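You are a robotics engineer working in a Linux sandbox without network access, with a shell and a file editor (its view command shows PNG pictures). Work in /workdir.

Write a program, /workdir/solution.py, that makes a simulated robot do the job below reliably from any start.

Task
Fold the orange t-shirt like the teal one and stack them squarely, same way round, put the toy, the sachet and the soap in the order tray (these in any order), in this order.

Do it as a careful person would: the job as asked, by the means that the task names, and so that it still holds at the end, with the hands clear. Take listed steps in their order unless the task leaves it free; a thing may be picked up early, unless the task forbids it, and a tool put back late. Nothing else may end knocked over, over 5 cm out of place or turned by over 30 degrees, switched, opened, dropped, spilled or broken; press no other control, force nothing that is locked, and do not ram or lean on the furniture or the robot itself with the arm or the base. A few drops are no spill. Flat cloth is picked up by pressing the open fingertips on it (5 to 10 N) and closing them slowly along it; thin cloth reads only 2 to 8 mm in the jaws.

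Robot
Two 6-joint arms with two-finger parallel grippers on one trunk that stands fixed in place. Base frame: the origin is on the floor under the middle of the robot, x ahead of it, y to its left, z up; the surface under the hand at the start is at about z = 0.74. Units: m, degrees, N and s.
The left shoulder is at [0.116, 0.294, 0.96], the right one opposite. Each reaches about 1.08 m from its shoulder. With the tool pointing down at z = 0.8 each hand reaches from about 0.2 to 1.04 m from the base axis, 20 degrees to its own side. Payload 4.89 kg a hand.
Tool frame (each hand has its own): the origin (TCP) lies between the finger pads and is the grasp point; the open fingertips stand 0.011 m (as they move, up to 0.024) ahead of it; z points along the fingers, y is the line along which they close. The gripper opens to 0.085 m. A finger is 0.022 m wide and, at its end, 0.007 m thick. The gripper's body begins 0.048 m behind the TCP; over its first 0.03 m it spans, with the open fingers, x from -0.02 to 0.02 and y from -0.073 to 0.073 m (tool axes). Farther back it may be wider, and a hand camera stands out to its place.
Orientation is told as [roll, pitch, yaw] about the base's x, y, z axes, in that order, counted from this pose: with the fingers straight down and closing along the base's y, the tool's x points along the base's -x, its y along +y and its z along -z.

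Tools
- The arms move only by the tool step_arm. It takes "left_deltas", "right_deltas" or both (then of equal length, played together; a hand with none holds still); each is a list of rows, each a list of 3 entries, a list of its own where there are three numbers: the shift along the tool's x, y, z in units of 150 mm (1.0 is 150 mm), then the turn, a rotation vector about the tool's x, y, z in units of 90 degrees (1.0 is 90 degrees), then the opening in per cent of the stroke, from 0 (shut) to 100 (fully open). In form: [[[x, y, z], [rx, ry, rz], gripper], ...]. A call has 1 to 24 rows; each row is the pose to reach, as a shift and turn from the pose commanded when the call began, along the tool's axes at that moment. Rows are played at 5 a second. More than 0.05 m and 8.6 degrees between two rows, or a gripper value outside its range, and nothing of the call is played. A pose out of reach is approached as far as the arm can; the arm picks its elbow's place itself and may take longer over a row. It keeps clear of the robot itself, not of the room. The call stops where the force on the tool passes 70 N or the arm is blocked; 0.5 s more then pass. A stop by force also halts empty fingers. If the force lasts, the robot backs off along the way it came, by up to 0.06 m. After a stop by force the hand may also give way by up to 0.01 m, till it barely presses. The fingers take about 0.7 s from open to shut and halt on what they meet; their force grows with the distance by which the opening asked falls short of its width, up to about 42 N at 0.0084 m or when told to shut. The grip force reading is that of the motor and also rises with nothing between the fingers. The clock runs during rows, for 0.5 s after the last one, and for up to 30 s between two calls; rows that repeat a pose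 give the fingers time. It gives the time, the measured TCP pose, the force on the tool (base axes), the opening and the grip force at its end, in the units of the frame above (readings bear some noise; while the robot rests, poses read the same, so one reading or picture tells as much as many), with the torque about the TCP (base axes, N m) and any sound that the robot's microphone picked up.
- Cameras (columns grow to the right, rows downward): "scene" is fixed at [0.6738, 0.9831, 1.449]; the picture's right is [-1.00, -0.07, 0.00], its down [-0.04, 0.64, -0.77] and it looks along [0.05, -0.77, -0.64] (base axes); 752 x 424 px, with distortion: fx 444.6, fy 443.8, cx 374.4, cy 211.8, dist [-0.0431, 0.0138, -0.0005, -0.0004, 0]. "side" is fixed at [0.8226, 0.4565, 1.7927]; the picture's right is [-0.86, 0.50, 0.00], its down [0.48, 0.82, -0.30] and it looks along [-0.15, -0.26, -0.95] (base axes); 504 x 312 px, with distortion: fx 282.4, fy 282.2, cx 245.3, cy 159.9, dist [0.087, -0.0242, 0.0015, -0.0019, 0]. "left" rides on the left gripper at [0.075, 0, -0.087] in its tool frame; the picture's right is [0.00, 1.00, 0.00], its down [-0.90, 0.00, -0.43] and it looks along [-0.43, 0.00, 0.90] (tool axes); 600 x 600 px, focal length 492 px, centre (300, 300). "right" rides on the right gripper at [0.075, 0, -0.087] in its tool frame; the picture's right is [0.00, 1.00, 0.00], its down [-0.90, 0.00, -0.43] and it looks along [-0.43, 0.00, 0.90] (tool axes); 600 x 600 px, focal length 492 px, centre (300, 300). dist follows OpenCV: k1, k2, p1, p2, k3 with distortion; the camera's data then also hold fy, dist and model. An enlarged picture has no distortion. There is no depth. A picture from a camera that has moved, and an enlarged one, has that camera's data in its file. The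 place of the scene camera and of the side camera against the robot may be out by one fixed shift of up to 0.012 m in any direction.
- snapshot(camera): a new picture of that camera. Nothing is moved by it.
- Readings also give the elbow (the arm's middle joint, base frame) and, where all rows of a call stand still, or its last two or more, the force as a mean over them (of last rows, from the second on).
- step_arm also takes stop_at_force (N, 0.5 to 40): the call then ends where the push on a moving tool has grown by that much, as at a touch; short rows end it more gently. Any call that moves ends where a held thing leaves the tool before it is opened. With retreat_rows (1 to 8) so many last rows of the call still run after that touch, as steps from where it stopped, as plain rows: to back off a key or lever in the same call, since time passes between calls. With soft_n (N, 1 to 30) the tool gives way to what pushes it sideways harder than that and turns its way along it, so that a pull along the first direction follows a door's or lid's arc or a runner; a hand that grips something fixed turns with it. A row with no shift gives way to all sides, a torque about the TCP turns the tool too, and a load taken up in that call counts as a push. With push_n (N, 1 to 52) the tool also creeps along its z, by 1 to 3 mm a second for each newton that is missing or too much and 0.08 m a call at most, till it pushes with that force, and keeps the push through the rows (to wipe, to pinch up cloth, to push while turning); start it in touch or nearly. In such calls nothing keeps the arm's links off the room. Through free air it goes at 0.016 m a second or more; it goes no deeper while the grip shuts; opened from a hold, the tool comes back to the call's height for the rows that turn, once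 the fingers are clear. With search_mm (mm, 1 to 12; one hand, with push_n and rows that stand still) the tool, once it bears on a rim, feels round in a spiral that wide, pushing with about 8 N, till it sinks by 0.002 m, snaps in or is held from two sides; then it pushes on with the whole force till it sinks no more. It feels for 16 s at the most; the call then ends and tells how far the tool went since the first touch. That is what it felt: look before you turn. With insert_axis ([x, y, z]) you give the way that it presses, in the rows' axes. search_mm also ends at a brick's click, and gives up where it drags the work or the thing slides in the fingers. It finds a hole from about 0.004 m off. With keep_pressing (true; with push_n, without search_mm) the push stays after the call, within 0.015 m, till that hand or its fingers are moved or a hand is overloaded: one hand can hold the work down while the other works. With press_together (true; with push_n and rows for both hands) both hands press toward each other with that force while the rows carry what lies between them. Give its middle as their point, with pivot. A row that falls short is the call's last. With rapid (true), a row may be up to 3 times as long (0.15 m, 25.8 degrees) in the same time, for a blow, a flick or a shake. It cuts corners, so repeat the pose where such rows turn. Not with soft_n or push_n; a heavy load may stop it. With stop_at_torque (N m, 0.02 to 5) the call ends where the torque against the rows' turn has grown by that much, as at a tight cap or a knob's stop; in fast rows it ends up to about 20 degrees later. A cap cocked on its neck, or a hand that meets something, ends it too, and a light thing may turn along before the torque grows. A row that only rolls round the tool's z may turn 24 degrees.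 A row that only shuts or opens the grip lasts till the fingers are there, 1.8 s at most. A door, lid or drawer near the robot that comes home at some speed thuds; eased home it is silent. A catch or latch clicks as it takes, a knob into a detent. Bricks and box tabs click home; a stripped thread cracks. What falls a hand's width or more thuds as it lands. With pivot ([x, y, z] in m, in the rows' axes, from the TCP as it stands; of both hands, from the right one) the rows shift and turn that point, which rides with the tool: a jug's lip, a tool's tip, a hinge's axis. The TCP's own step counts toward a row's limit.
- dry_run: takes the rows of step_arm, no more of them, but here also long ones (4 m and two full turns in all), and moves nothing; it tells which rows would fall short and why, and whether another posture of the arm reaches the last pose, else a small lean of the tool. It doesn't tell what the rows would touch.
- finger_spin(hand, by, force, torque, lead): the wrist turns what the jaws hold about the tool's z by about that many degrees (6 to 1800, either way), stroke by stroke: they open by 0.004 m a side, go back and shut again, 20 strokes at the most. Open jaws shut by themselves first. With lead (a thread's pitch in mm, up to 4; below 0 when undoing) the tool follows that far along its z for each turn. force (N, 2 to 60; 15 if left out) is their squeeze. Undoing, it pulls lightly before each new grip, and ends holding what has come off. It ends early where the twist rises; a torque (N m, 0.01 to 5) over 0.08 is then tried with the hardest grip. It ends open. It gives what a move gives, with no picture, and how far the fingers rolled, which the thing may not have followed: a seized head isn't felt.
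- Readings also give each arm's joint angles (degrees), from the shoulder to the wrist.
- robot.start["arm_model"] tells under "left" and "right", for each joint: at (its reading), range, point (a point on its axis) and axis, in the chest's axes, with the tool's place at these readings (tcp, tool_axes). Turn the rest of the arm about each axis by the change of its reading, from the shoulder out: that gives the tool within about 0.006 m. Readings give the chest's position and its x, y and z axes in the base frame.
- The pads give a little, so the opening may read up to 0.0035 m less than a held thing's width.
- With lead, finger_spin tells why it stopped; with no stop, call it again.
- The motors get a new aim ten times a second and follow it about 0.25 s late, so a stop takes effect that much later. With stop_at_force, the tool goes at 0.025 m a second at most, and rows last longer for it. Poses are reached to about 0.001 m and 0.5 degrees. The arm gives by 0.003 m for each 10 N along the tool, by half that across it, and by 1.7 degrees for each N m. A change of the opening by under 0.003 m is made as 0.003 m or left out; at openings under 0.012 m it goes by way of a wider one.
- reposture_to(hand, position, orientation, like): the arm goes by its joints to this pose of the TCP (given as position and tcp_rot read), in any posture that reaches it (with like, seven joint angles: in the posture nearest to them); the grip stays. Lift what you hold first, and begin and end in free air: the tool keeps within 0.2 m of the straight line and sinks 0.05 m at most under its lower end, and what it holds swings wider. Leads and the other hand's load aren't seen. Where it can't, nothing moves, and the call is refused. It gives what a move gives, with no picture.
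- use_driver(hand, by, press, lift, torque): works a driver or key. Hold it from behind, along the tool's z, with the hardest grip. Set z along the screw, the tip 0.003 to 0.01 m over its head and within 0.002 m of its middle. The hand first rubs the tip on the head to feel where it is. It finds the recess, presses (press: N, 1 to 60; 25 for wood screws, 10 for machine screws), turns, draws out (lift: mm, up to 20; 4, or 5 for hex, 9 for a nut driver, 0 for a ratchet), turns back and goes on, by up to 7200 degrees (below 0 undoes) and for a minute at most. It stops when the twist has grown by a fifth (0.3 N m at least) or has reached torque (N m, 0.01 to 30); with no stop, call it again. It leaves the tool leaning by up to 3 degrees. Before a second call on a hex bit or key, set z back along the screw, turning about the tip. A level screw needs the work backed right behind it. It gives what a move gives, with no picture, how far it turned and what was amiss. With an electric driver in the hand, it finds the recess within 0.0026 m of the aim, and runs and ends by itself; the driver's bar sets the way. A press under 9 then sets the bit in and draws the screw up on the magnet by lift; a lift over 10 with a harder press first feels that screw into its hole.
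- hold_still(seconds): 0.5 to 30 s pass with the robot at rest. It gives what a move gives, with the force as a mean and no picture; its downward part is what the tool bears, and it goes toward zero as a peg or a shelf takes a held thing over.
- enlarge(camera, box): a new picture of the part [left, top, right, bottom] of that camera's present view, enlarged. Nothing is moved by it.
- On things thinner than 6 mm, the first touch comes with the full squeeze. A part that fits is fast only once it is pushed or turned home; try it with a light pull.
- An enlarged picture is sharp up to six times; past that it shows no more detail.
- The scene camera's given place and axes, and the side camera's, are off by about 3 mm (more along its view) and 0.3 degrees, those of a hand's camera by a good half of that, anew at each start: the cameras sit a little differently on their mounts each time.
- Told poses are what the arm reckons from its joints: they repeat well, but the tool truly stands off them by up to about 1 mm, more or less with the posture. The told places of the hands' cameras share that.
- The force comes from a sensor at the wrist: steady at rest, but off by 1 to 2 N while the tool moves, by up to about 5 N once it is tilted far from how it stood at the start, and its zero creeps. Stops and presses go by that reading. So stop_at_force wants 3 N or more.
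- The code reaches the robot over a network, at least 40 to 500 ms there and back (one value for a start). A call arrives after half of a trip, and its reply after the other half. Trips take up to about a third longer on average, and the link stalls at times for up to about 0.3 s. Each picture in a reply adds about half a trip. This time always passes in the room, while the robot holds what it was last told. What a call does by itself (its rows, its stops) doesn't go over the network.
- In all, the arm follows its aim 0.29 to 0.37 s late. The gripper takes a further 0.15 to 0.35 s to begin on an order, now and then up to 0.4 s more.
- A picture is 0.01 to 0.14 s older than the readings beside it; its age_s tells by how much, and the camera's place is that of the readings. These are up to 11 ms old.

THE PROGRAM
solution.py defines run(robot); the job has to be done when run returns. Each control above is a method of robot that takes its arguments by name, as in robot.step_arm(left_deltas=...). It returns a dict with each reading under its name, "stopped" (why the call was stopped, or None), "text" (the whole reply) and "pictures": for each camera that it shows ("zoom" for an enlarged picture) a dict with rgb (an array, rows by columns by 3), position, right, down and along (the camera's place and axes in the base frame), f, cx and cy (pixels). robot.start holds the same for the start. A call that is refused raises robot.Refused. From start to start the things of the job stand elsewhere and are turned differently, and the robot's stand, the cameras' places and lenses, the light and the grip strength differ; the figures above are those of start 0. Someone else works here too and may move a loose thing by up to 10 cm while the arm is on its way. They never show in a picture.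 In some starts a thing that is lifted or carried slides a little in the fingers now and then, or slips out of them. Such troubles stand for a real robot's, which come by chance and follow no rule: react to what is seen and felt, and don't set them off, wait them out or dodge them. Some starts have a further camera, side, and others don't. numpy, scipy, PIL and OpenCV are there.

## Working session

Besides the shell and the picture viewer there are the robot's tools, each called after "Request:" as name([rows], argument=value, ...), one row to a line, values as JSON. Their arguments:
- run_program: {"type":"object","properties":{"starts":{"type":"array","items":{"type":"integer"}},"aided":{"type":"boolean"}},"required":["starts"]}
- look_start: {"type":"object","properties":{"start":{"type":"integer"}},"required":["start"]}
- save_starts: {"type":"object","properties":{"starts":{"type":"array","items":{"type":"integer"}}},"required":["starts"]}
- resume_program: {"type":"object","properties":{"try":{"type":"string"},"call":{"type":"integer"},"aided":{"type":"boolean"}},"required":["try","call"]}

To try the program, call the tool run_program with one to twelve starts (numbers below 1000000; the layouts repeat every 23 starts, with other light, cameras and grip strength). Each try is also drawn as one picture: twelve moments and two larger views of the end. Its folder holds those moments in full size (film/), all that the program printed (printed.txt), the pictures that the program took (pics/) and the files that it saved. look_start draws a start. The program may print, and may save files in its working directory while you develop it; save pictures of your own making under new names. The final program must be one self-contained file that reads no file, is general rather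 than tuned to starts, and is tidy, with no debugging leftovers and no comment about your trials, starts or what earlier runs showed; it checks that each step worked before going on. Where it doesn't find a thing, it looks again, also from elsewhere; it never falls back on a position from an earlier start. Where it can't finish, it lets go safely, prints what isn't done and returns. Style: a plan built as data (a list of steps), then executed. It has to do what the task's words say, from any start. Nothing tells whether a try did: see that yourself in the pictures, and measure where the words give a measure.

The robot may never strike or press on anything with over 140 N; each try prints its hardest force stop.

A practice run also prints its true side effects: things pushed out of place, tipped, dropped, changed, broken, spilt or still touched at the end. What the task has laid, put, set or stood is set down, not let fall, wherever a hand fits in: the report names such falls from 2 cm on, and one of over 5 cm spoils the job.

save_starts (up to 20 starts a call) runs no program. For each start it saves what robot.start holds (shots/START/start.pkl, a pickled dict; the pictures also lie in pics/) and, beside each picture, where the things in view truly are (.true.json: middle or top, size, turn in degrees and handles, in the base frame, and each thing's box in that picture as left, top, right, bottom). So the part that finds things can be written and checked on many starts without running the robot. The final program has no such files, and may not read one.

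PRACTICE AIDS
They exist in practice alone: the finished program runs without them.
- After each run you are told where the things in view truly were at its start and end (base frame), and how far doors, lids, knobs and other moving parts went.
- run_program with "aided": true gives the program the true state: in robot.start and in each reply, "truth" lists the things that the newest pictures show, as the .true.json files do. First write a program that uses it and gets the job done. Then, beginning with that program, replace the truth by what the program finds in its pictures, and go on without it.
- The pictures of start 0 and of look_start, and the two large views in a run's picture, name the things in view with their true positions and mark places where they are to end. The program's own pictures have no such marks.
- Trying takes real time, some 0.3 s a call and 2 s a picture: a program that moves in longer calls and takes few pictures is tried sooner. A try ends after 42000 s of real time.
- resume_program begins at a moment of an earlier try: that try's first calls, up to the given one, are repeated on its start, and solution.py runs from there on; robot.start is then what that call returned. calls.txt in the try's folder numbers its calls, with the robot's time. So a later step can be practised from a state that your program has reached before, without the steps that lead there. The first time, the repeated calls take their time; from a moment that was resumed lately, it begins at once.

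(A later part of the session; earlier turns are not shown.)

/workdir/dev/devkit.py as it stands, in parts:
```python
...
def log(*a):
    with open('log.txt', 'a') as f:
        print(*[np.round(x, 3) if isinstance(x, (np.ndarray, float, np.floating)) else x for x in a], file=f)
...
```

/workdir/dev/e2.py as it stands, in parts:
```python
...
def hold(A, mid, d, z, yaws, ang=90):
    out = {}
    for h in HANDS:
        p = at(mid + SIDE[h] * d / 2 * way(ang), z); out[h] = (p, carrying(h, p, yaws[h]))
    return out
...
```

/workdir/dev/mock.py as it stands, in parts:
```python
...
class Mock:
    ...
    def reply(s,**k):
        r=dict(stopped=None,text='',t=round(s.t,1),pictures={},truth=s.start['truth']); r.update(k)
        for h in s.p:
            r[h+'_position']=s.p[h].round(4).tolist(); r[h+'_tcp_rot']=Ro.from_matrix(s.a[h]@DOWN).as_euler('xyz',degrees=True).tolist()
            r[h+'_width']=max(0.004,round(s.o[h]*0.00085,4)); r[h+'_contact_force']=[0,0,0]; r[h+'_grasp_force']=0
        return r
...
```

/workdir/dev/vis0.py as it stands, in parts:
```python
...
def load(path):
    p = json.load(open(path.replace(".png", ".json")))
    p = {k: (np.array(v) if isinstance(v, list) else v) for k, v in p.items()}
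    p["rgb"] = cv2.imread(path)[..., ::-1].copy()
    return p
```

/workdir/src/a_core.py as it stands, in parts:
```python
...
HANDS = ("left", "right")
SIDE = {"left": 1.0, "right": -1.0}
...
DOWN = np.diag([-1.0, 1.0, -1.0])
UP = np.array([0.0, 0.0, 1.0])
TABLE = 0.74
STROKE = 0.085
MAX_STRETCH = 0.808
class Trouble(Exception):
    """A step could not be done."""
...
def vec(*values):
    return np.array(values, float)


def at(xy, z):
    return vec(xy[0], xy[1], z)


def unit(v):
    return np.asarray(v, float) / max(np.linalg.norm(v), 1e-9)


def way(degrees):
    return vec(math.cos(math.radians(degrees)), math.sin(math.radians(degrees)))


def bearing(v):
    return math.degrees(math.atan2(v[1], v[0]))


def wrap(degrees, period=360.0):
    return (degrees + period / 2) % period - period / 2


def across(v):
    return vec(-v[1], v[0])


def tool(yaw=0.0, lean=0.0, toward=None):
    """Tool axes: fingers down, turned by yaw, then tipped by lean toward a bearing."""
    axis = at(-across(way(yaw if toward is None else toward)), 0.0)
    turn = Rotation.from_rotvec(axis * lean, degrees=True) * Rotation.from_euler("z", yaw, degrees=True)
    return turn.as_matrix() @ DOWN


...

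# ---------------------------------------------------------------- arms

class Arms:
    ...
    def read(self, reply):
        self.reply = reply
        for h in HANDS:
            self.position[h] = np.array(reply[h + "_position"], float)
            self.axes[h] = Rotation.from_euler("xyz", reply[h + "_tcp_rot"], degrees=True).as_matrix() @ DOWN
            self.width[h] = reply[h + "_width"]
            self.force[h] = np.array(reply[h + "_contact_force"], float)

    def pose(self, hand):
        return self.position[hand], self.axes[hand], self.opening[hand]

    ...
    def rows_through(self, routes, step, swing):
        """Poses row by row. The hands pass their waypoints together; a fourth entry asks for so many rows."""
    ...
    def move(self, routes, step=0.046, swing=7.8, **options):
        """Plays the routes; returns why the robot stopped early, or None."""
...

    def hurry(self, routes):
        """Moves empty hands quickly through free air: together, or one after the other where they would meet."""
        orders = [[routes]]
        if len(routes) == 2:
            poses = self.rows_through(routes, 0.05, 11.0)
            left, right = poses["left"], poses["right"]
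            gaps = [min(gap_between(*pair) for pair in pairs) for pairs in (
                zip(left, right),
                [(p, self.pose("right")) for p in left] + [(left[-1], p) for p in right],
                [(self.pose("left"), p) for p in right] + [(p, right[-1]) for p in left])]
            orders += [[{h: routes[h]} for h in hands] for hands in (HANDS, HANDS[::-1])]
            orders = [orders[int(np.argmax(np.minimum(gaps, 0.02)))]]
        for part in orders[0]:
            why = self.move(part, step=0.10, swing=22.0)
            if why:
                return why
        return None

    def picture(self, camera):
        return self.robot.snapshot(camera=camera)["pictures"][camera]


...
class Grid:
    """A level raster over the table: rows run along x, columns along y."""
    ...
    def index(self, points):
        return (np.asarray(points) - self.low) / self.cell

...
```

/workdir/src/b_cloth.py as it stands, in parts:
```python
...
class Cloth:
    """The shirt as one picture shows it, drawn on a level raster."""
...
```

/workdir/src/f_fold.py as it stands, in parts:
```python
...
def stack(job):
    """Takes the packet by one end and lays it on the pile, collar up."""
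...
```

```bash
cd /workdir; grep -H "READY\|STRIP\|PACKET" runs/009_start*/log.txt | cut -c10-200; grep -H "other arm" runs/009_start*/log.txt | cut -c1-330; python3 - <<'E'
import json,glob
for s in range(12):
    th={}
    for f in glob.glob(f'/workdir/shots/{s}/pics/*.true.json'):
        for t in json.load(open(f))['things']: th[t['name']]=t
    print(s,[(n.split()[-2][:4] if 'shirt' in n else n[:5],t.get('centre',t.get('top'))[:2]) for n,t in th.items() if 'grey' not in n])
E
ls shots; cat dev/vt.py dev/tile.py
```

```text
start0/log.txt:READY stray 0.009 neck [ 0.438 -0.087] cuff [ 0.329 -0.346] hem [-0.001 -0.236] moved [0.01  0.032] turn 2.862
start0/log.txt:STRIP want 0.207 widths [0.211 0.164] stray 0.009 0.021 length 0.446
start0/log.txt:PACKET run 0.232 0.452 reach -0.189 0.013 line 0.206 area 0.037
start1/log.txt:READY stray 0.01 neck [ 0.463 -0.075] cuff [ 0.343 -0.343] hem [ 0.021 -0.244] moved [0.003 0.028] turn 0.654
start1/log.txt:STRIP want 0.207 widths [0.21  0.165] stray 0.007 0.023 length 0.466
start1/log.txt:PACKET run 0.224 0.474 reach -0.177 0.039 line 0.216 area 0.046
start10/log.txt:READY stray 0.005 neck [ 0.465 -0.083] cuff [ 0.333 -0.333] hem [ 0.007 -0.218] moved [-0.017  0.035] turn 2.232
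start10/log.txt:STRIP want 0.207 widths [0.207 0.156] stray 0.004 0.005 length 0.467
start11/log.txt:READY stray 0.01 neck [ 0.425 -0.074] cuff [ 0.324 -0.341] hem [-0.006 -0.208] moved [0.024 0.031] turn 2.759
start11/log.txt:STRIP want 0.207 widths [0.219 0.162] stray 0.01 0.005 length 0.439
start11/log.txt:PACKET run 0.228 0.464 reach -0.188 0.027 line 0.208 area 0.042
start5/log.txt:READY stray 0.005 neck [ 0.43 -0.08] cuff [ 0.295 -0.333] hem [ 0.021 -0.264] moved [0.018 0.019] turn 0.454
start5/log.txt:STRIP want 0.207 widths [0.196 0.17 ] stray 0.005 0.005 length 0.431
start5/log.txt:PACKET run -0.044 0.174 reach -0.212 0.006 line 0.198 area 0.035
start6/log.txt:READY stray 0.008 neck [ 0.419 -0.075] cuff [ 0.291 -0.328] hem [ 0.035 -0.233] moved [0.025 0.02 ] turn -0.328
start6/log.txt:STRIP want 0.207 widths [0.209 0.153] stray 0.007 0.006 length 0.421
start7/log.txt:READY stray 0.005 neck [ 0.472 -0.073] cuff [ 0.364 -0.34 ] hem [ 0.003 -0.251] moved [-0.015  0.026] turn -1.326
start7/log.txt:STRIP want 0.207 widths [0.202 0.169] stray 0.002 0.008 length 0.477
start7/log.txt:PACKET run -0.029 0.191 reach -0.205 0.018 line 0.228 area 0.04
start8/log.txt:READY stray 0.012 neck [ 0.471 -0.066] cuff [ 0.357 -0.333] hem [ 0.015 -0.249] moved [-0.005  0.024] turn 0.074
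start9/log.txt:READY stray 0.004 neck [ 0.446 -0.092] cuff [ 0.32  -0.352] hem [-0.009 -0.206] moved [-0.002  0.032] turn 1.117
start9/log.txt:STRIP want 0.207 widths [0.211 0.152] stray 0.006 0.006 length 0.453
start9/log.txt:PACKET run 0.23 0.461 reach -0.185 0.024 line 0.21 area 0.042
runs/009_start0/log.txt:[25] 21r t=52.3 real=108 l [0.613,-0.135,0.827] [0,0,24] F[-0.7,0.9,-0.5] w0.004 g8.0 | r [0.874,0.019,0.83] [0,-8,38] F[0.6,0.1,-0.6] w0.0023 g41.9  ['left hand out of reach,approached as far as the arm can: row 4 (row 4: the arm would meet the other arm; short by 0.015 m and 7.0 degrees)','right hand ou
runs/009_start0/log.txt:[26] 14r t=54.1 real=124 l [0.585,-0.111,0.935] [0,0,24] F[0.0,0.5,0.0] w0.004 g7.8 | r [0.799,-0.042,0.936] [0,-7,38] F[1.1,-0.1,-0.4] w0.0023 g41.4  ['left hand out of reach,approached as far as the arm can: row 5 (row 5: the arm would meet the other arm; short by 0.01 m and 0.0 degrees)','right hand ou
runs/009_start1/log.txt:[47] 22r t=102.3 real=264 l [0.849,0.044,0.791] [-3,-12,-12] F[-20.3,3.7,-3.9] w0.0028 g43.9 | r [0.965,0.032,0.789] [11,-22,4] F[21.1,-4.9,5.1] w0.0032 g44.0  ['left hand out of reach,approached as far as the arm can: row 21 (row 21: the arm would meet the other arm; short by 0.006 m and 4.0 degrees)']
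runs/009_start4/log.txt:[21] 8r t=44.6 real=8 l [0.589,-0.154,0.897] [0,0,-3] F[-0.1,-0.2,0.1] w0.0345 g0.0 | r [0.868,-0.01,0.892] [0,0,76] F[0.0,-0.8,0.2] w0.0345 g0.0  ['left hand out of reach,approached as far as the arm can: row 7 (row 7: the arm would meet the other arm; short by 0.007 m and 0.0 degrees)']
runs/009_start4/log.txt:[26] 8r t=53.2 real=6 l [0.591,-0.153,0.895] [1,0,-2] F[0.4,-0.5,0.1] w0.0339 g0.0 | r [0.868,-0.013,0.891] [0,0,76] F[0.4,-0.8,-0.3] w0.0336 g0.0  ['left hand out of reach,approached as far as the arm can: row 7 (row 7: the arm would meet the other arm; short by 0.007 m and 0.0 degrees)']
runs/009_start4/log.txt:[31] 8r t=62.0 real=7 l [0.59,-0.152,0.892] [1,0,1] F[0.1,-0.7,0.4] w0.0345 g0.1 | r [0.869,-0.016,0.893] [0,0,77] F[0.1,-0.5,0.0] w0.0345 g0.1  ['left hand out of reach,approached as far as the arm can: row 7 (row 7: the arm would meet the other arm; short by 0.007 m and 0.0 degrees)']
runs/009_start4/log.txt:[36] 8r t=71.0 real=8 l [0.588,-0.154,0.895] [0,0,-4] F[0.4,0.1,0.1] w0.0345 g0.2 | r [0.869,-0.014,0.895] [0,0,76] F[0.3,-1.0,0.0] w0.0339 g0.1  ['left hand out of reach,approached as far as the arm can: row 7 (row 7: the arm would meet the other arm; short by 0.007 m and 0.0 degrees)']
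0 [('oran', [0.605, 0.025]), ('toy', [0.784, 0.342]), ('order', [0.928, 0.478]), ('sache', [0.765, 0.548]), ('soap', [0.777, 0.44]), ('teal', [0.56, 0.447])]
1 [('oran', [0.77, -0.067]), ('toy', [0.916, 0.184]), ('order', [1.086, 0.224]), ('sache', [0.966, 0.386]), ('soap', [0.921, 0.301]), ('teal', [0.719, 0.271])]
2 [('oran', [0.468, -0.082]), ('toy', [0.589, 0.243]), ('order', [0.755, 0.271]), ('sache', [0.585, 0.435]), ('soap', [0.588, 0.339]), ('teal', [0.38, 0.31]), ('green', [0.469, 0.72])]
3 [('oran', [0.808, -0.077]), ('toy', [0.907, 0.207]), ('order', [1.079, 0.301]), ('sache', [0.867, 0.378]), ('soap', [0.864, 0.286]), ('teal', [0.662, 0.285])]
4 [('oran', [0.64, -0.134]), ('toy', [0.722, 0.21]), ('order', [0.89, 0.237]), ('sache', [0.751, 0.405]), ('soap', [0.749, 0.301]), ('teal', [0.526, 0.256]), ('green', [0.619, 0.67])]
5 [('oran', [0.556, -0.116]), ('toy', [0.607, 0.177]), ('order', [0.786, 0.297]), ('sache', [0.633, 0.379]), ('soap', [0.627, 0.299]), ('teal', [0.436, 0.333]), ('green', [0.519, 0.67])]
6 [('oran', [0.739, 0.023]), ('toy', [0.839, 0.334]), ('order', [0.994, 0.351]), ('sache', [0.867, 0.554]), ('soap', [0.844, 0.436]), ('teal', [0.631, 0.452])]
7 [('oran', [0.576, -0.153]), ('toy', [0.721, 0.229]), ('order', [0.866, 0.219]), ('sache', [0.742, 0.383]), ('soap', [0.714, 0.3]), ('teal', [0.536, 0.318]), ('green', [0.619, 0.67])]
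8 [('oran', [0.643, -0.033]), ('toy', [0.752, 0.283]), ('order', [0.907, 0.387]), ('sache', [0.726, 0.463]), ('soap', [0.737, 0.387]), ('teal', [0.544, 0.359])]
9 [('oran', [0.707, -0.064]), ('toy', [0.78, 0.206]), ('order', [0.954, 0.251]), ('sache', [0.786, 0.376]), ('soap', [0.77, 0.304]), ('teal', [0.582, 0.292]), ('green', [0.669, 0.67])]
10 [('oran', [0.738, -0.023]), ('toy', [0.827, 0.261]), ('order', [0.985, 0.29]), ('sache', [0.822, 0.413]), ('soap', [0.841, 0.322]), ('teal', [0.628, 0.289])]
11 [('oran', [0.671, 0.003]), ('toy', [0.77, 0.266]), ('order', [0.929, 0.287]), ('sache', [0.814, 0.442]), ('soap', [0.77, 0.352]), ('teal', [0.58, 0.357]), ('green', [0.669, 0.72])]
0
1
10
11
2
23
25
27
28
3
30
31
32
34
4
46
48
5
50
51
53
54
55
57
6
69
7
71
73
74
8
9
import sys,glob,json,re,pickle; sys.path.insert(0,'/workdir/dev')
import numpy as np, cv2
from vis0 import load
from tile import tile
exec(''.join(open(f).read() for f in sorted(glob.glob('/workdir/src/[a-y]_*.py'))))
def show(c, size=0.6, centre=None, px=450):
    g=c.grid; centre = (c.rim.min(0)+c.rim.max(0))/2 if centre is None else centre
    s=px/size
    to=lambda p:(int(round(px/2-(p[1]-centre[1])*s)),int(round(px/2-(p[0]-centre[0])*s)))
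    rr,cc=np.indices((px,px)).astype(np.float32)
    X=centre[0]+(px/2-rr)/s; Y=centre[1]+(px/2-cc)/s
    im=cv2.remap(c.rgb,((Y-g.low[1])/g.cell).astype(np.float32),((X-g.low[0])/g.cell).astype(np.float32),cv2.INTER_LINEAR)[...,::-1].copy()
    return im,to
def text(im,t,q,col=(255,0,0),s=0.4): cv2.putText(im,t,q,0,s,col,1,cv2.LINE_AA)
import sys,cv2,numpy as np
def tile(paths,out,cols=3,w=600,h=None):
    ims=[]
    for p in paths:
        im=cv2.imread(p) if isinstance(p,str) else p
        s=w/im.shape[1]
        im=cv2.resize(im,None,fx=s,fy=s,interpolation=cv2.INTER_AREA if s<1 else cv2.INTER_CUBIC)
        if isinstance(p,str): cv2.putText(im,'/'.join(p.split('/')[-3::2]),(5,18),0,0.55,(0,0,255),2)
        ims.append(im)
    H=max(i.shape[0] for i in ims)
    ims=[np.pad(i,((0,H-i.shape[0]),(0,max(0,w-i.shape[1])),(0,0)))[:,:w] for i in ims]
    while len(ims)%cols: ims.append(np.zeros_like(ims[0]))
    cv2.imwrite(out,np.vstack([np.hstack(ims[i:i+cols]) for i in range(0,len(ims),cols)]))
if __name__=='__main__':
    tile(sys.argv[3:],'/workdir/dev/t.png',int(sys.argv[1]),int(sys.argv[2]))
```

```bash
cd /workdir; cp -r src src_009; python3 - <<'E'
import re
s=open('src/a_core.py').read()
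a=s.index('def tool(yaw=0.0'); b=s.index('# ---------------------------------------------------------------- arms')
new='''def tipped(yaw, lean):
    """Tool axes (for many, too): fingers down, turned by yaw, then tipped along a level vector of degrees."""
    yaw, lean = np.asarray(yaw, float), np.asarray(lean, float)
    tip = Rotation.from_rotvec(lean[..., [1, 0, 0]] * vec(1, -1, 0), degrees=True)
    return (tip * Rotation.from_rotvec(yaw[..., None] * UP, degrees=True)).as_matrix() @ DOWN


def tool(yaw=0.0, pitch=0.0):
    return tipped(yaw, pitch * way(yaw))


def tips_ahead(opening):
    """How far the fingertips stand ahead of the TCP at an opening given in per cent."""
    swing = 0.0376 - STROKE * (1 - opening / 100) / 2
    return math.sqrt(0.0571 ** 2 - swing ** 2) - 0.0325


def tcp_over(tips, axes, opening):
    """TCP position that centres the fingertips on a point, with their lowest edge at its height."""
    sag = 0.009 * np.abs(axes[..., 2, 0]) + (STROKE * opening / 200 + 0.003) * np.abs(axes[..., 2, 1])
    return tips - tips_ahead(opening) * axes[..., 2] + np.asarray(sag)[..., None] * UP


def shoulder(hand):
    return vec(0.06, 0.42 * SIDE[hand], 0.96)


def outward(hand, position):
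    return bearing(position[:2] - shoulder(hand)[:2])


class Posture:
    """How an arm stands for each of a number of tool poses: whether it reaches, and balls that cover it."""

    UPPER_ARM, FOREARM = 0.425, 0.392
    RADII = np.array([0.014, 0.02, 0.026] * 2 + [0.03] * 2 + [0.045] * 4 + [0.047] * 3 + [0.046, 0.05, 0.055] + [0.06] * 4)

    def __init__(self, hand, position, axes, opening=100.0):
        position, axes, side = np.reshape(position, (-1, 3)), np.reshape(axes, (-1, 3, 3)), SIDE[hand]
        wrist = position - 0.242 * axes[..., 2] - shoulder(hand)
        angle = np.arctan2(wrist[:, 1], wrist[:, 0]) + side * np.arcsin(0.134 / np.maximum(np.hypot(*wrist.T[:2]), 0.135))
        ahead = np.stack([np.cos(angle), np.sin(angle), 0 * angle], 1)
        outer = side * np.cross(UP, ahead)
        link = side * np.cross(axes[..., 2], outer)
        bend = np.linalg.norm(link, axis=1)
        joint = wrist - 0.1 * link / np.maximum(bend, 1e-6)[:, None]
        run, rise = np.sum(joint * ahead, 1), joint[:, 2]
        self.stretch = np.hypot(run, rise)
        self.roll = np.degrees(np.arctan2(np.sum(link * axes[..., 1], 1), -np.sum(link * axes[..., 0], 1)))
        self.reached = (self.stretch > 0.2) & (self.stretch <= MAX_STRETCH) & (bend > 0.5) & (np.abs(self.roll) < 168)

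        cosine = (self.UPPER_ARM ** 2 + self.stretch ** 2 - self.FOREARM ** 2) / (2 * self.UPPER_ARM * self.stretch)
        slope = np.arctan2(rise, run) + np.arccos(np.clip(cosine, -1, 1))
        elbow = self.UPPER_ARM * (np.cos(slope)[:, None] * ahead + np.sin(slope)[:, None] * UP)
        arm = ([joint + shift * outer for shift in (-0.02, 0.06, 0.135)] +
               [(1 - part) * (joint + 0.134 * outer) + part * elbow - 0.007 * outer for part in (0.2, 0.45, 0.7, 1.0)] +
               [part * elbow - 0.138 * outer for part in (1.0, 0.7, 0.4)])
        half = STROKE * opening / 200
        gripper = np.array([(0, s * y, z) for s in (1, -1) for y, z in ((half + 0.004, 0.008), (half + 0.02, -0.028), (0.05, -0.063))] +
                           [(0.075, y, -0.1) for y in (0.02, -0.02)] + [(0, 0, -back) for back in (0.1, 0.15, 0.2, 0.25)])
        self.balls = np.concatenate([position[:, None] + gripper @ axes.transpose(0, 2, 1), shoulder(hand) + np.stack(arm, 1)], 1)
        room = self.balls[..., 2] - self.RADII - TABLE
        self.fits = self.reached & (room[:, 6:8].min(1) > 0.014) & (room[:, 8:].min(1) > 0.04)


def gap_between(left, right):
    """Free distance between the two arms, given the balls of their postures."""
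    squares = np.sum(left ** 2, -1)[..., :, None] + np.sum(right ** 2, -1)[..., None, :] - 2 * left @ np.swapaxes(right, -1, -2)
    return np.min(np.sqrt(np.maximum(squares, 0)) - Posture.RADII[:, None] - Posture.RADII, axis=(-1, -2))


def reaches(hand, position, axes):
    return Posture(hand, position, axes).reached[0]


def wrist_turn(hand, start, goal):
    """Rotation vector from one pose to another, the way round that the wrist allows."""
    turn = Rotation.from_matrix(start[1].T @ goal[1]).as_rotvec()
    roll = np.diff(Posture(hand, [start[0], goal[0]], [start[1], goal[1]]).roll)[0]
    if abs(turn[2]) > 0.5 and abs(roll - math.degrees(turn[2])) > 180:
        return turn - 2 * math.pi * unit(turn)
    return turn


'''
s=s[:a]+new+s[b:]
a=s.index('    def hurry(self, routes):'); b=s.index('    def picture(self, camera)')
s=s[:a]+'''    def hurry(self, routes):
        """Moves empty hands quickly through free air: together, or one after the other where they would meet."""
        parts = [routes]
        if len(routes) == 2:
            poses = self.rows_through(routes, 0.05, 11.0)
            left, right = (Posture(h, *zip(*(pose[:2] for pose in [self.pose(h)] + poses[h]))).balls for h in HANDS)
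            gaps = gap_between(left[:, None], right[None])
            least = [np.diagonal(gaps).min(), min(gaps[:, 0].min(), gaps[-1].min()), min(gaps[0].min(), gaps[:, -1].min())]
            orders = [parts] + [[{h: routes[h]} for h in hands] for hands in (HANDS, HANDS[::-1])]
            parts = orders[int(np.argmax(np.minimum(least, 0.02)))]
        for part in parts:
            why = self.move(part, step=0.10, swing=22.0)
            if why:
                return why
        return None

'''+s[b:]
open('src/a_core.py','w').write(s)
E
cat > dev/t7.py <<'E'
import re,glob
exec(open('/workdir/src/a_core.py').read())
import pickle
s=pickle.load(open('/workdir/shots/0/start.pkl','rb'))
for h in HANDS:
    ax=Rotation.from_euler('xyz',s[h+'_tcp_rot'],degrees=True).as_matrix()@DOWN
    P=Posture(h,s[h+'_position'],ax); print(h,P.balls[0,18:20].round(3),s[h+'_elbow'],P.roll,s[h+'_joint angles'])
rows=[]
for f in sorted(glob.glob('/workdir/runs/00[589]_start*/log.txt')):
    for l in open(f):
        m=re.findall(r'([lr]) \[([-\d.,]+)\] \[([-\d,]+)\] F\S+ w(\S+)',l)
        if len(m)==2:
            B=[Posture(h,eval(p),Rotation.from_euler('xyz',eval(r),degrees=True).as_matrix()@DOWN,float(w)/0.00085).balls[0] for h,(_,p,r,w) in zip(HANDS,m)]
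            D=np.linalg.norm(B[0][:,None]-B[1],axis=2)-Posture.RADII[:,None]-Posture.RADII
            rows.append((float(gap_between(*B)),f[14:26],l[:5],'MEET' if 'other arm' in l else '',np.unravel_index(D.argmin(),D.shape)))
rows.sort()
for r in rows[:28]: print(round(r[0],3),*r[1:4],[int(x) for x in r[4]])
print([ (round(r[0],3),r[1],r[2]) for r in rows[28:] if r[3]])
E
python3 dev/t7.py
```

```text
left [[-1.000e-03  3.860e-01  1.379e+00]
 [ 5.200e-02  2.660e-01  1.379e+00]] [-0.001, 0.3861, 1.3792] [23.7910592] [-23.7, -9.4, 0.0, 116.3, 106.9, 90.0, -23.7]
right [[ 0.184 -0.347  1.36 ]
 [ 0.123 -0.231  1.36 ]] [0.184, -0.347, 1.36] [27.57234491] [27.7, 19.8, 0.0, 75.0, 94.7, 90.0, 27.6]
-0.026 009_start1/l [48]   [8, 6]
-0.025 009_start1/l [49]   [8, 6]
-0.023 009_start1/l [47]  MEET [8, 6]
-0.015 009_start0/l [25]  MEET [11, 16]
-0.009 009_start4/l [26]  MEET [10, 16]
-0.009 009_start4/l [28]   [10, 16]
-0.008 009_start4/l [27]   [10, 16]
-0.008 009_start4/l [23]   [10, 16]
-0.008 009_start4/l [21]  MEET [10, 16]
-0.008 009_start4/l [22]   [10, 16]
-0.005 009_start4/l [32]   [10, 16]
-0.005 009_start4/l [38]   [10, 16]
-0.005 009_start4/l [31]  MEET [10, 16]
-0.004 009_start4/l [37]   [10, 16]
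-0.004 009_start4/l [36]  MEET [10, 16]
-0.002 009_start4/l [33]   [9, 16]
0.002 009_start0/l [24]   [11, 16]
0.009 009_start0/l [26]  MEET [11, 12]
0.009 009_start0/l [27]   [11, 12]
0.009 009_start0/l [21]   [11, 16]
0.009 009_start0/l [28]   [11, 12]
0.017 009_start9/l [70]   [12, 10]
0.019 005_start8/l [45]  MEET [12, 19]
0.022 009_start0/l [88]   [12, 11]
0.023 009_start5/l [83]   [10, 12]
0.023 005_start0/l [24]   [12, 11]
0.023 009_start0/l [13]   [12, 11]
0.023 009_start5/l [15]   [12, 11]
[]
```

```bash
cd /workdir; cat > src/c_hands.py <<'E'


# ---------------------------------------------------------------- two hands on the cloth

HOVER = 0.085
CLEARANCE = 0.025
SOFT_GRIP = 11.0
UPRIGHT = vec(0.0, 0.0)
LEANS = np.array([UPRIGHT] + [size * way(d) for size in (5, 10, 15, 20, 26, 32, 40, 48, 56, 64, 72) for d in range(0, 360, 20)])


class Options:
    """Ways for one hand to have its fingertips at a place, cheapest first, without those that the arm cannot take."""

    def __init__(self, hand, tips, opening, yaws, leans, costs, rise=0.0):
        axes = tipped(yaws, leans)
        positions = tcp_over(tips, axes, opening)
        posture = Posture(hand, positions, axes, opening)
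        good = posture.fits & Posture(hand, positions + rise * UP, axes).reached
        order = [i for i in np.argsort(costs) if good[i]][:120]
        self.yaws, self.leans, self.costs, self.balls = yaws[order], leans[order], costs[order], posture.balls[order]


def choose(options):
    """For each hand the yaw and lean that cost least and keep the arms clear of each other; None if there are none."""
    if not all(len(own.costs) for own in options.values()):
        return None
    picks = {h: 0 for h in options}
    if len(options) == 2:
        left, right, least = options["left"], options["right"], math.inf
        for i, own in enumerate(left.costs):
            count = np.searchsorted(right.costs, least - own)
            if count == 0:
                break
            clear = np.flatnonzero(gap_between(left.balls[i], right.balls[:count]) > CLEARANCE)
            if len(clear):
                least, picks = own + right.costs[clear[0]], {"left": i, "right": clear[0]}
        if least == math.inf:
            return None
    return {h: (options[h].yaws[i], options[h].leans[i]) for h, i in picks.items()}


class Pinch:
    """Where and how one hand takes the cloth: so far in from a point of its rim, with the jaws so far open.

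    At a corner the jaws close across it; at an edge they close from the outside inward.
    """

    def __init__(self, point, out, inset, opening, edge=False, height=0.0015, lean=UPRIGHT):
        self.point, self.out, self.inset, self.opening, self.edge, self.height = point, out, inset, opening, edge, height
        self.yaw, self.lean, self.wish = None, None, lean

    def spot(self):
        return self.point - self.inset * self.out

    def pose(self, rise=0.0):
        axes = tipped(self.yaw, self.lean)
        return tcp_over(at(self.spot(), TABLE + self.height + rise), axes, self.opening), axes, self.opening

    def options(self, hand, turn):
        """The ways to take the cloth here if the hand is then to turn by so many degrees."""
        tips = at(self.spot(), TABLE + self.height)
        skews = (0, 10, -10) if self.edge else (0, 15, -15, 30, -30, 45, -45, 60, -60)
        skew, flip, pitch = np.array(list(itertools.product(skews, (0, 180), range(-40, 41, 5))), float).T
        ahead = outward(hand, tips) + 9 * SIDE[hand]
        twist = wrap(bearing(self.out) + 90 * self.edge + flip + skew - ahead)
        facing = np.array([way(yaw) for yaw in ahead + twist])
        leans = self.wish + (pitch - facing @ self.wish)[:, None] * facing
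        costs = ((skew / (10 if self.edge else 30)) ** 2 + np.sum((leans - self.wish) ** 2, 1) / 20 ** 2
                 + (np.maximum(np.abs(twist), np.abs(twist + turn)) / 155) ** 6)
        return Options(hand, tips, self.opening, ahead + twist, leans, costs, HOVER)

    def adjust(self, cloth):
        """Moves the pinch to where a close picture shows its edge or corner."""
        offsets = np.zeros((0, 2)) if cloth.rim is None else cloth.rim - self.point
        beyond, aside = offsets @ self.out, np.abs(offsets @ across(self.out))
        close = (np.abs(beyond) < 0.028) & (aside < (0.01 if self.edge else 0.02))
        if not close.any():
            raise Trouble("the shirt is not where it was seen")
        if self.edge:
            self.point = self.point + beyond[close].max() * self.out
        else:
            tips = [t.point for t in cloth.tips() if np.linalg.norm(t.point - self.point) < 0.018 and t.out @ self.out > 0.6]
            self.point = min(tips or [self.point], key=lambda point: np.linalg.norm(point - self.point))


def plan_pinches(pinches, turns=None):
    """Gives both pinches a yaw and a lean that the arms reach without meeting; returns whether there are any."""
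    chosen = choose({h: pinches[h].options(h, turns[h] if turns else 0.0) for h in HANDS})
    for h in chosen or ():
        pinches[h].yaw, pinches[h].lean = chosen[h]
    return chosen is not None


def heading_of(places):
    """Bearing from the right hand's place to the left hand's."""
    return 90 + wrap(bearing(places["left"] - places["right"]) - 90)


def spots_of(pinches):
    return {h: pinches[h].spot() for h in HANDS}


def bar(centre, height, heading, span):
    """Fingertip places at the two ends of a level line."""
    return {h: at(centre + SIDE[h] * span / 2 * way(heading), TABLE + height) for h in HANDS}


def holding(tips, yaws, wishes, before):
    """Yaws and leans for shut hands at these places: as wished and as before, as far as reach and clearance allow."""
    options = {}
    for h in tips:
        ahead = outward(h, tips[h]) + 9 * SIDE[h]
        yaw = ahead + np.clip(yaws[h] - ahead, -155, 155)
        leans = np.vstack([wishes[h], before[h], LEANS])
        costs = np.sum((leans - wishes[h]) ** 2 + 0.5 * (leans - before[h]) ** 2, 1)
        options[h] = Options(h, tips[h], 0.0, np.full(len(leans), yaw), leans, costs)
    chosen = choose(options)
    if chosen is None:
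        raise Trouble("the arms cannot carry the shirt there")
    return chosen


def shut_at(tips, yaw, lean):
    axes = tipped(yaw, lean)
    return tcp_over(tips, axes, 0.0), axes, 0.0


def holders(arms):
    """The hands that are shut on cloth."""
    return [h for h in HANDS if arms.opening[h] < 1 and arms.width[h] > 0.001]


class Hold:
    """Both hands with the cloth in them."""

    def __init__(self, arms, pinches):
        self.arms, self.pinches = arms, pinches
        self.spots = spots_of(pinches)
        self.yaws, self.leans, self.wishes = ({h: getattr(pinches[h], key) for h in HANDS} for key in ("yaw", "lean", "wish"))

    def tips(self):
        return {h: self.arms.position[h] + tips_ahead(0.0) * self.arms.axes[h][:, 2] for h in HANDS}

    def carry(self, *stations, turns=None, lean=None, **options):
        """Moves the fingertips through the stations, turning and leaning evenly, and checks that both still hold."""
        routes, first = {h: [] for h in HANDS}, dict(self.wishes)
        for k, tips in enumerate(stations, 1):
            for h in HANDS:
                self.yaws[h] += turns[h] / len(stations) if turns else 0.0
                self.wishes[h] = first[h] if lean is None else first[h] + (lean - first[h]) * k / len(stations)
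            for h, (yaw, own) in holding(tips, self.yaws, self.wishes, self.leans).items():
                self.leans[h] = own
                routes[h].append(shut_at(tips[h], yaw, own))
        why = self.arms.move(routes, **options)
        if why and "stop_at_force" not in options:
            raise Trouble("the hands were stopped (%s)" % why)
        if holders(self.arms) != list(HANDS):
            raise Trouble("the shirt slipped out of a hand")

    def swing_to(self, tips, turns, **options):
        """Brings the fingertips to these places by shifting and turning the line between them."""
        start, end = (np.append(sum(ends.values()) / 2, (heading_of(ends), np.linalg.norm((ends["left"] - ends["right"])[:2])))
                      for ends in (self.tips(), tips))
        start[2] = max(start[2], TABLE + 0.08)
        slope = (tips["left"][2] - tips["right"][2]) / 2
        stations = []
        for part in np.linspace(0.0, 1.0, 6):
            x, y, z, heading, span = start + part * (end - start)
            stations.append({h: end + part * slope * SIDE[h] * UP for h, end in bar(vec(x, y), z - TABLE, heading, span).items()})
        self.carry(*stations, turns=turns, lean=UPRIGHT, **options)

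    def let_go(self, sweep=UPRIGHT):
        """Opens the hands and draws them back, first along the cloth by a sweep."""
        arms = self.arms
        arms.move({h: [(None, None, max(42.0, self.pinches[h].opening))] for h in HANDS})
        swept = {h: arms.position[h] + at(sweep, 0.3 * np.linalg.norm(sweep)) for h in HANDS}
        arms.move({h: [(swept[h],)] * int(sweep.any()) + [(swept[h] + 0.045 * UP - 0.04 * arms.axes[h][:, 2],)] for h in HANDS})


def take(arms, pinches):
    """Looks at both places once more from close by, then pinches the cloth there."""
    hover = {h: pinches[h].pose(HOVER) for h in HANDS}
    if arms.hurry({h: [(hover[h][0] - 0.05 * hover[h][1][:, 2], *hover[h][1:]), hover[h]] for h in HANDS}):
        raise Trouble("the hands did not get to the shirt")
    for h, pinch in pinches.items():
        was = pinch.point
        pinch.adjust(Cloth(arms.picture(h), Grid(pinch.point - 0.06, pinch.point + 0.06, 0.0005), TABLE + pinch.height + 0.002))
        log("pinch", h, pinch.point, "adjusted", pinch.point - was, "yaw", pinch.yaw, "lean", pinch.lean)
    arms.move({h: [pinches[h].pose(0.04), pinches[h].pose(0.008), pinches[h].pose(), (None, None, 0.0)] for h in HANDS})
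    for _ in range(2):
        soft = [h for h in holders(arms) if arms.reply[h + "_grasp_force"] < SOFT_GRIP]
        if soft:
            arms.move({h: [(None, None, 17.0), (None, None, 0.0)] for h in soft})
    if holders(arms) != list(HANDS):
        raise Trouble("the fingers did not catch the cloth")
    return Hold(arms, pinches)
E
sed -i 's/for h, end in bar(vec(x, y), z - TABLE, heading, span).items()})/for h, place in bar(vec(x, y), z - TABLE, heading, span).items()})/; s/stations.append({h: end + part \* slope/stations.append({h: place + part * slope/' src/c_hands.py; grep -n "stations.append" src/c_hands.py
```

```text
170:            stations.append({h: place + part * slope * SIDE[h] * UP for h, place in bar(vec(x, y), z - TABLE, heading, span).items()})
```

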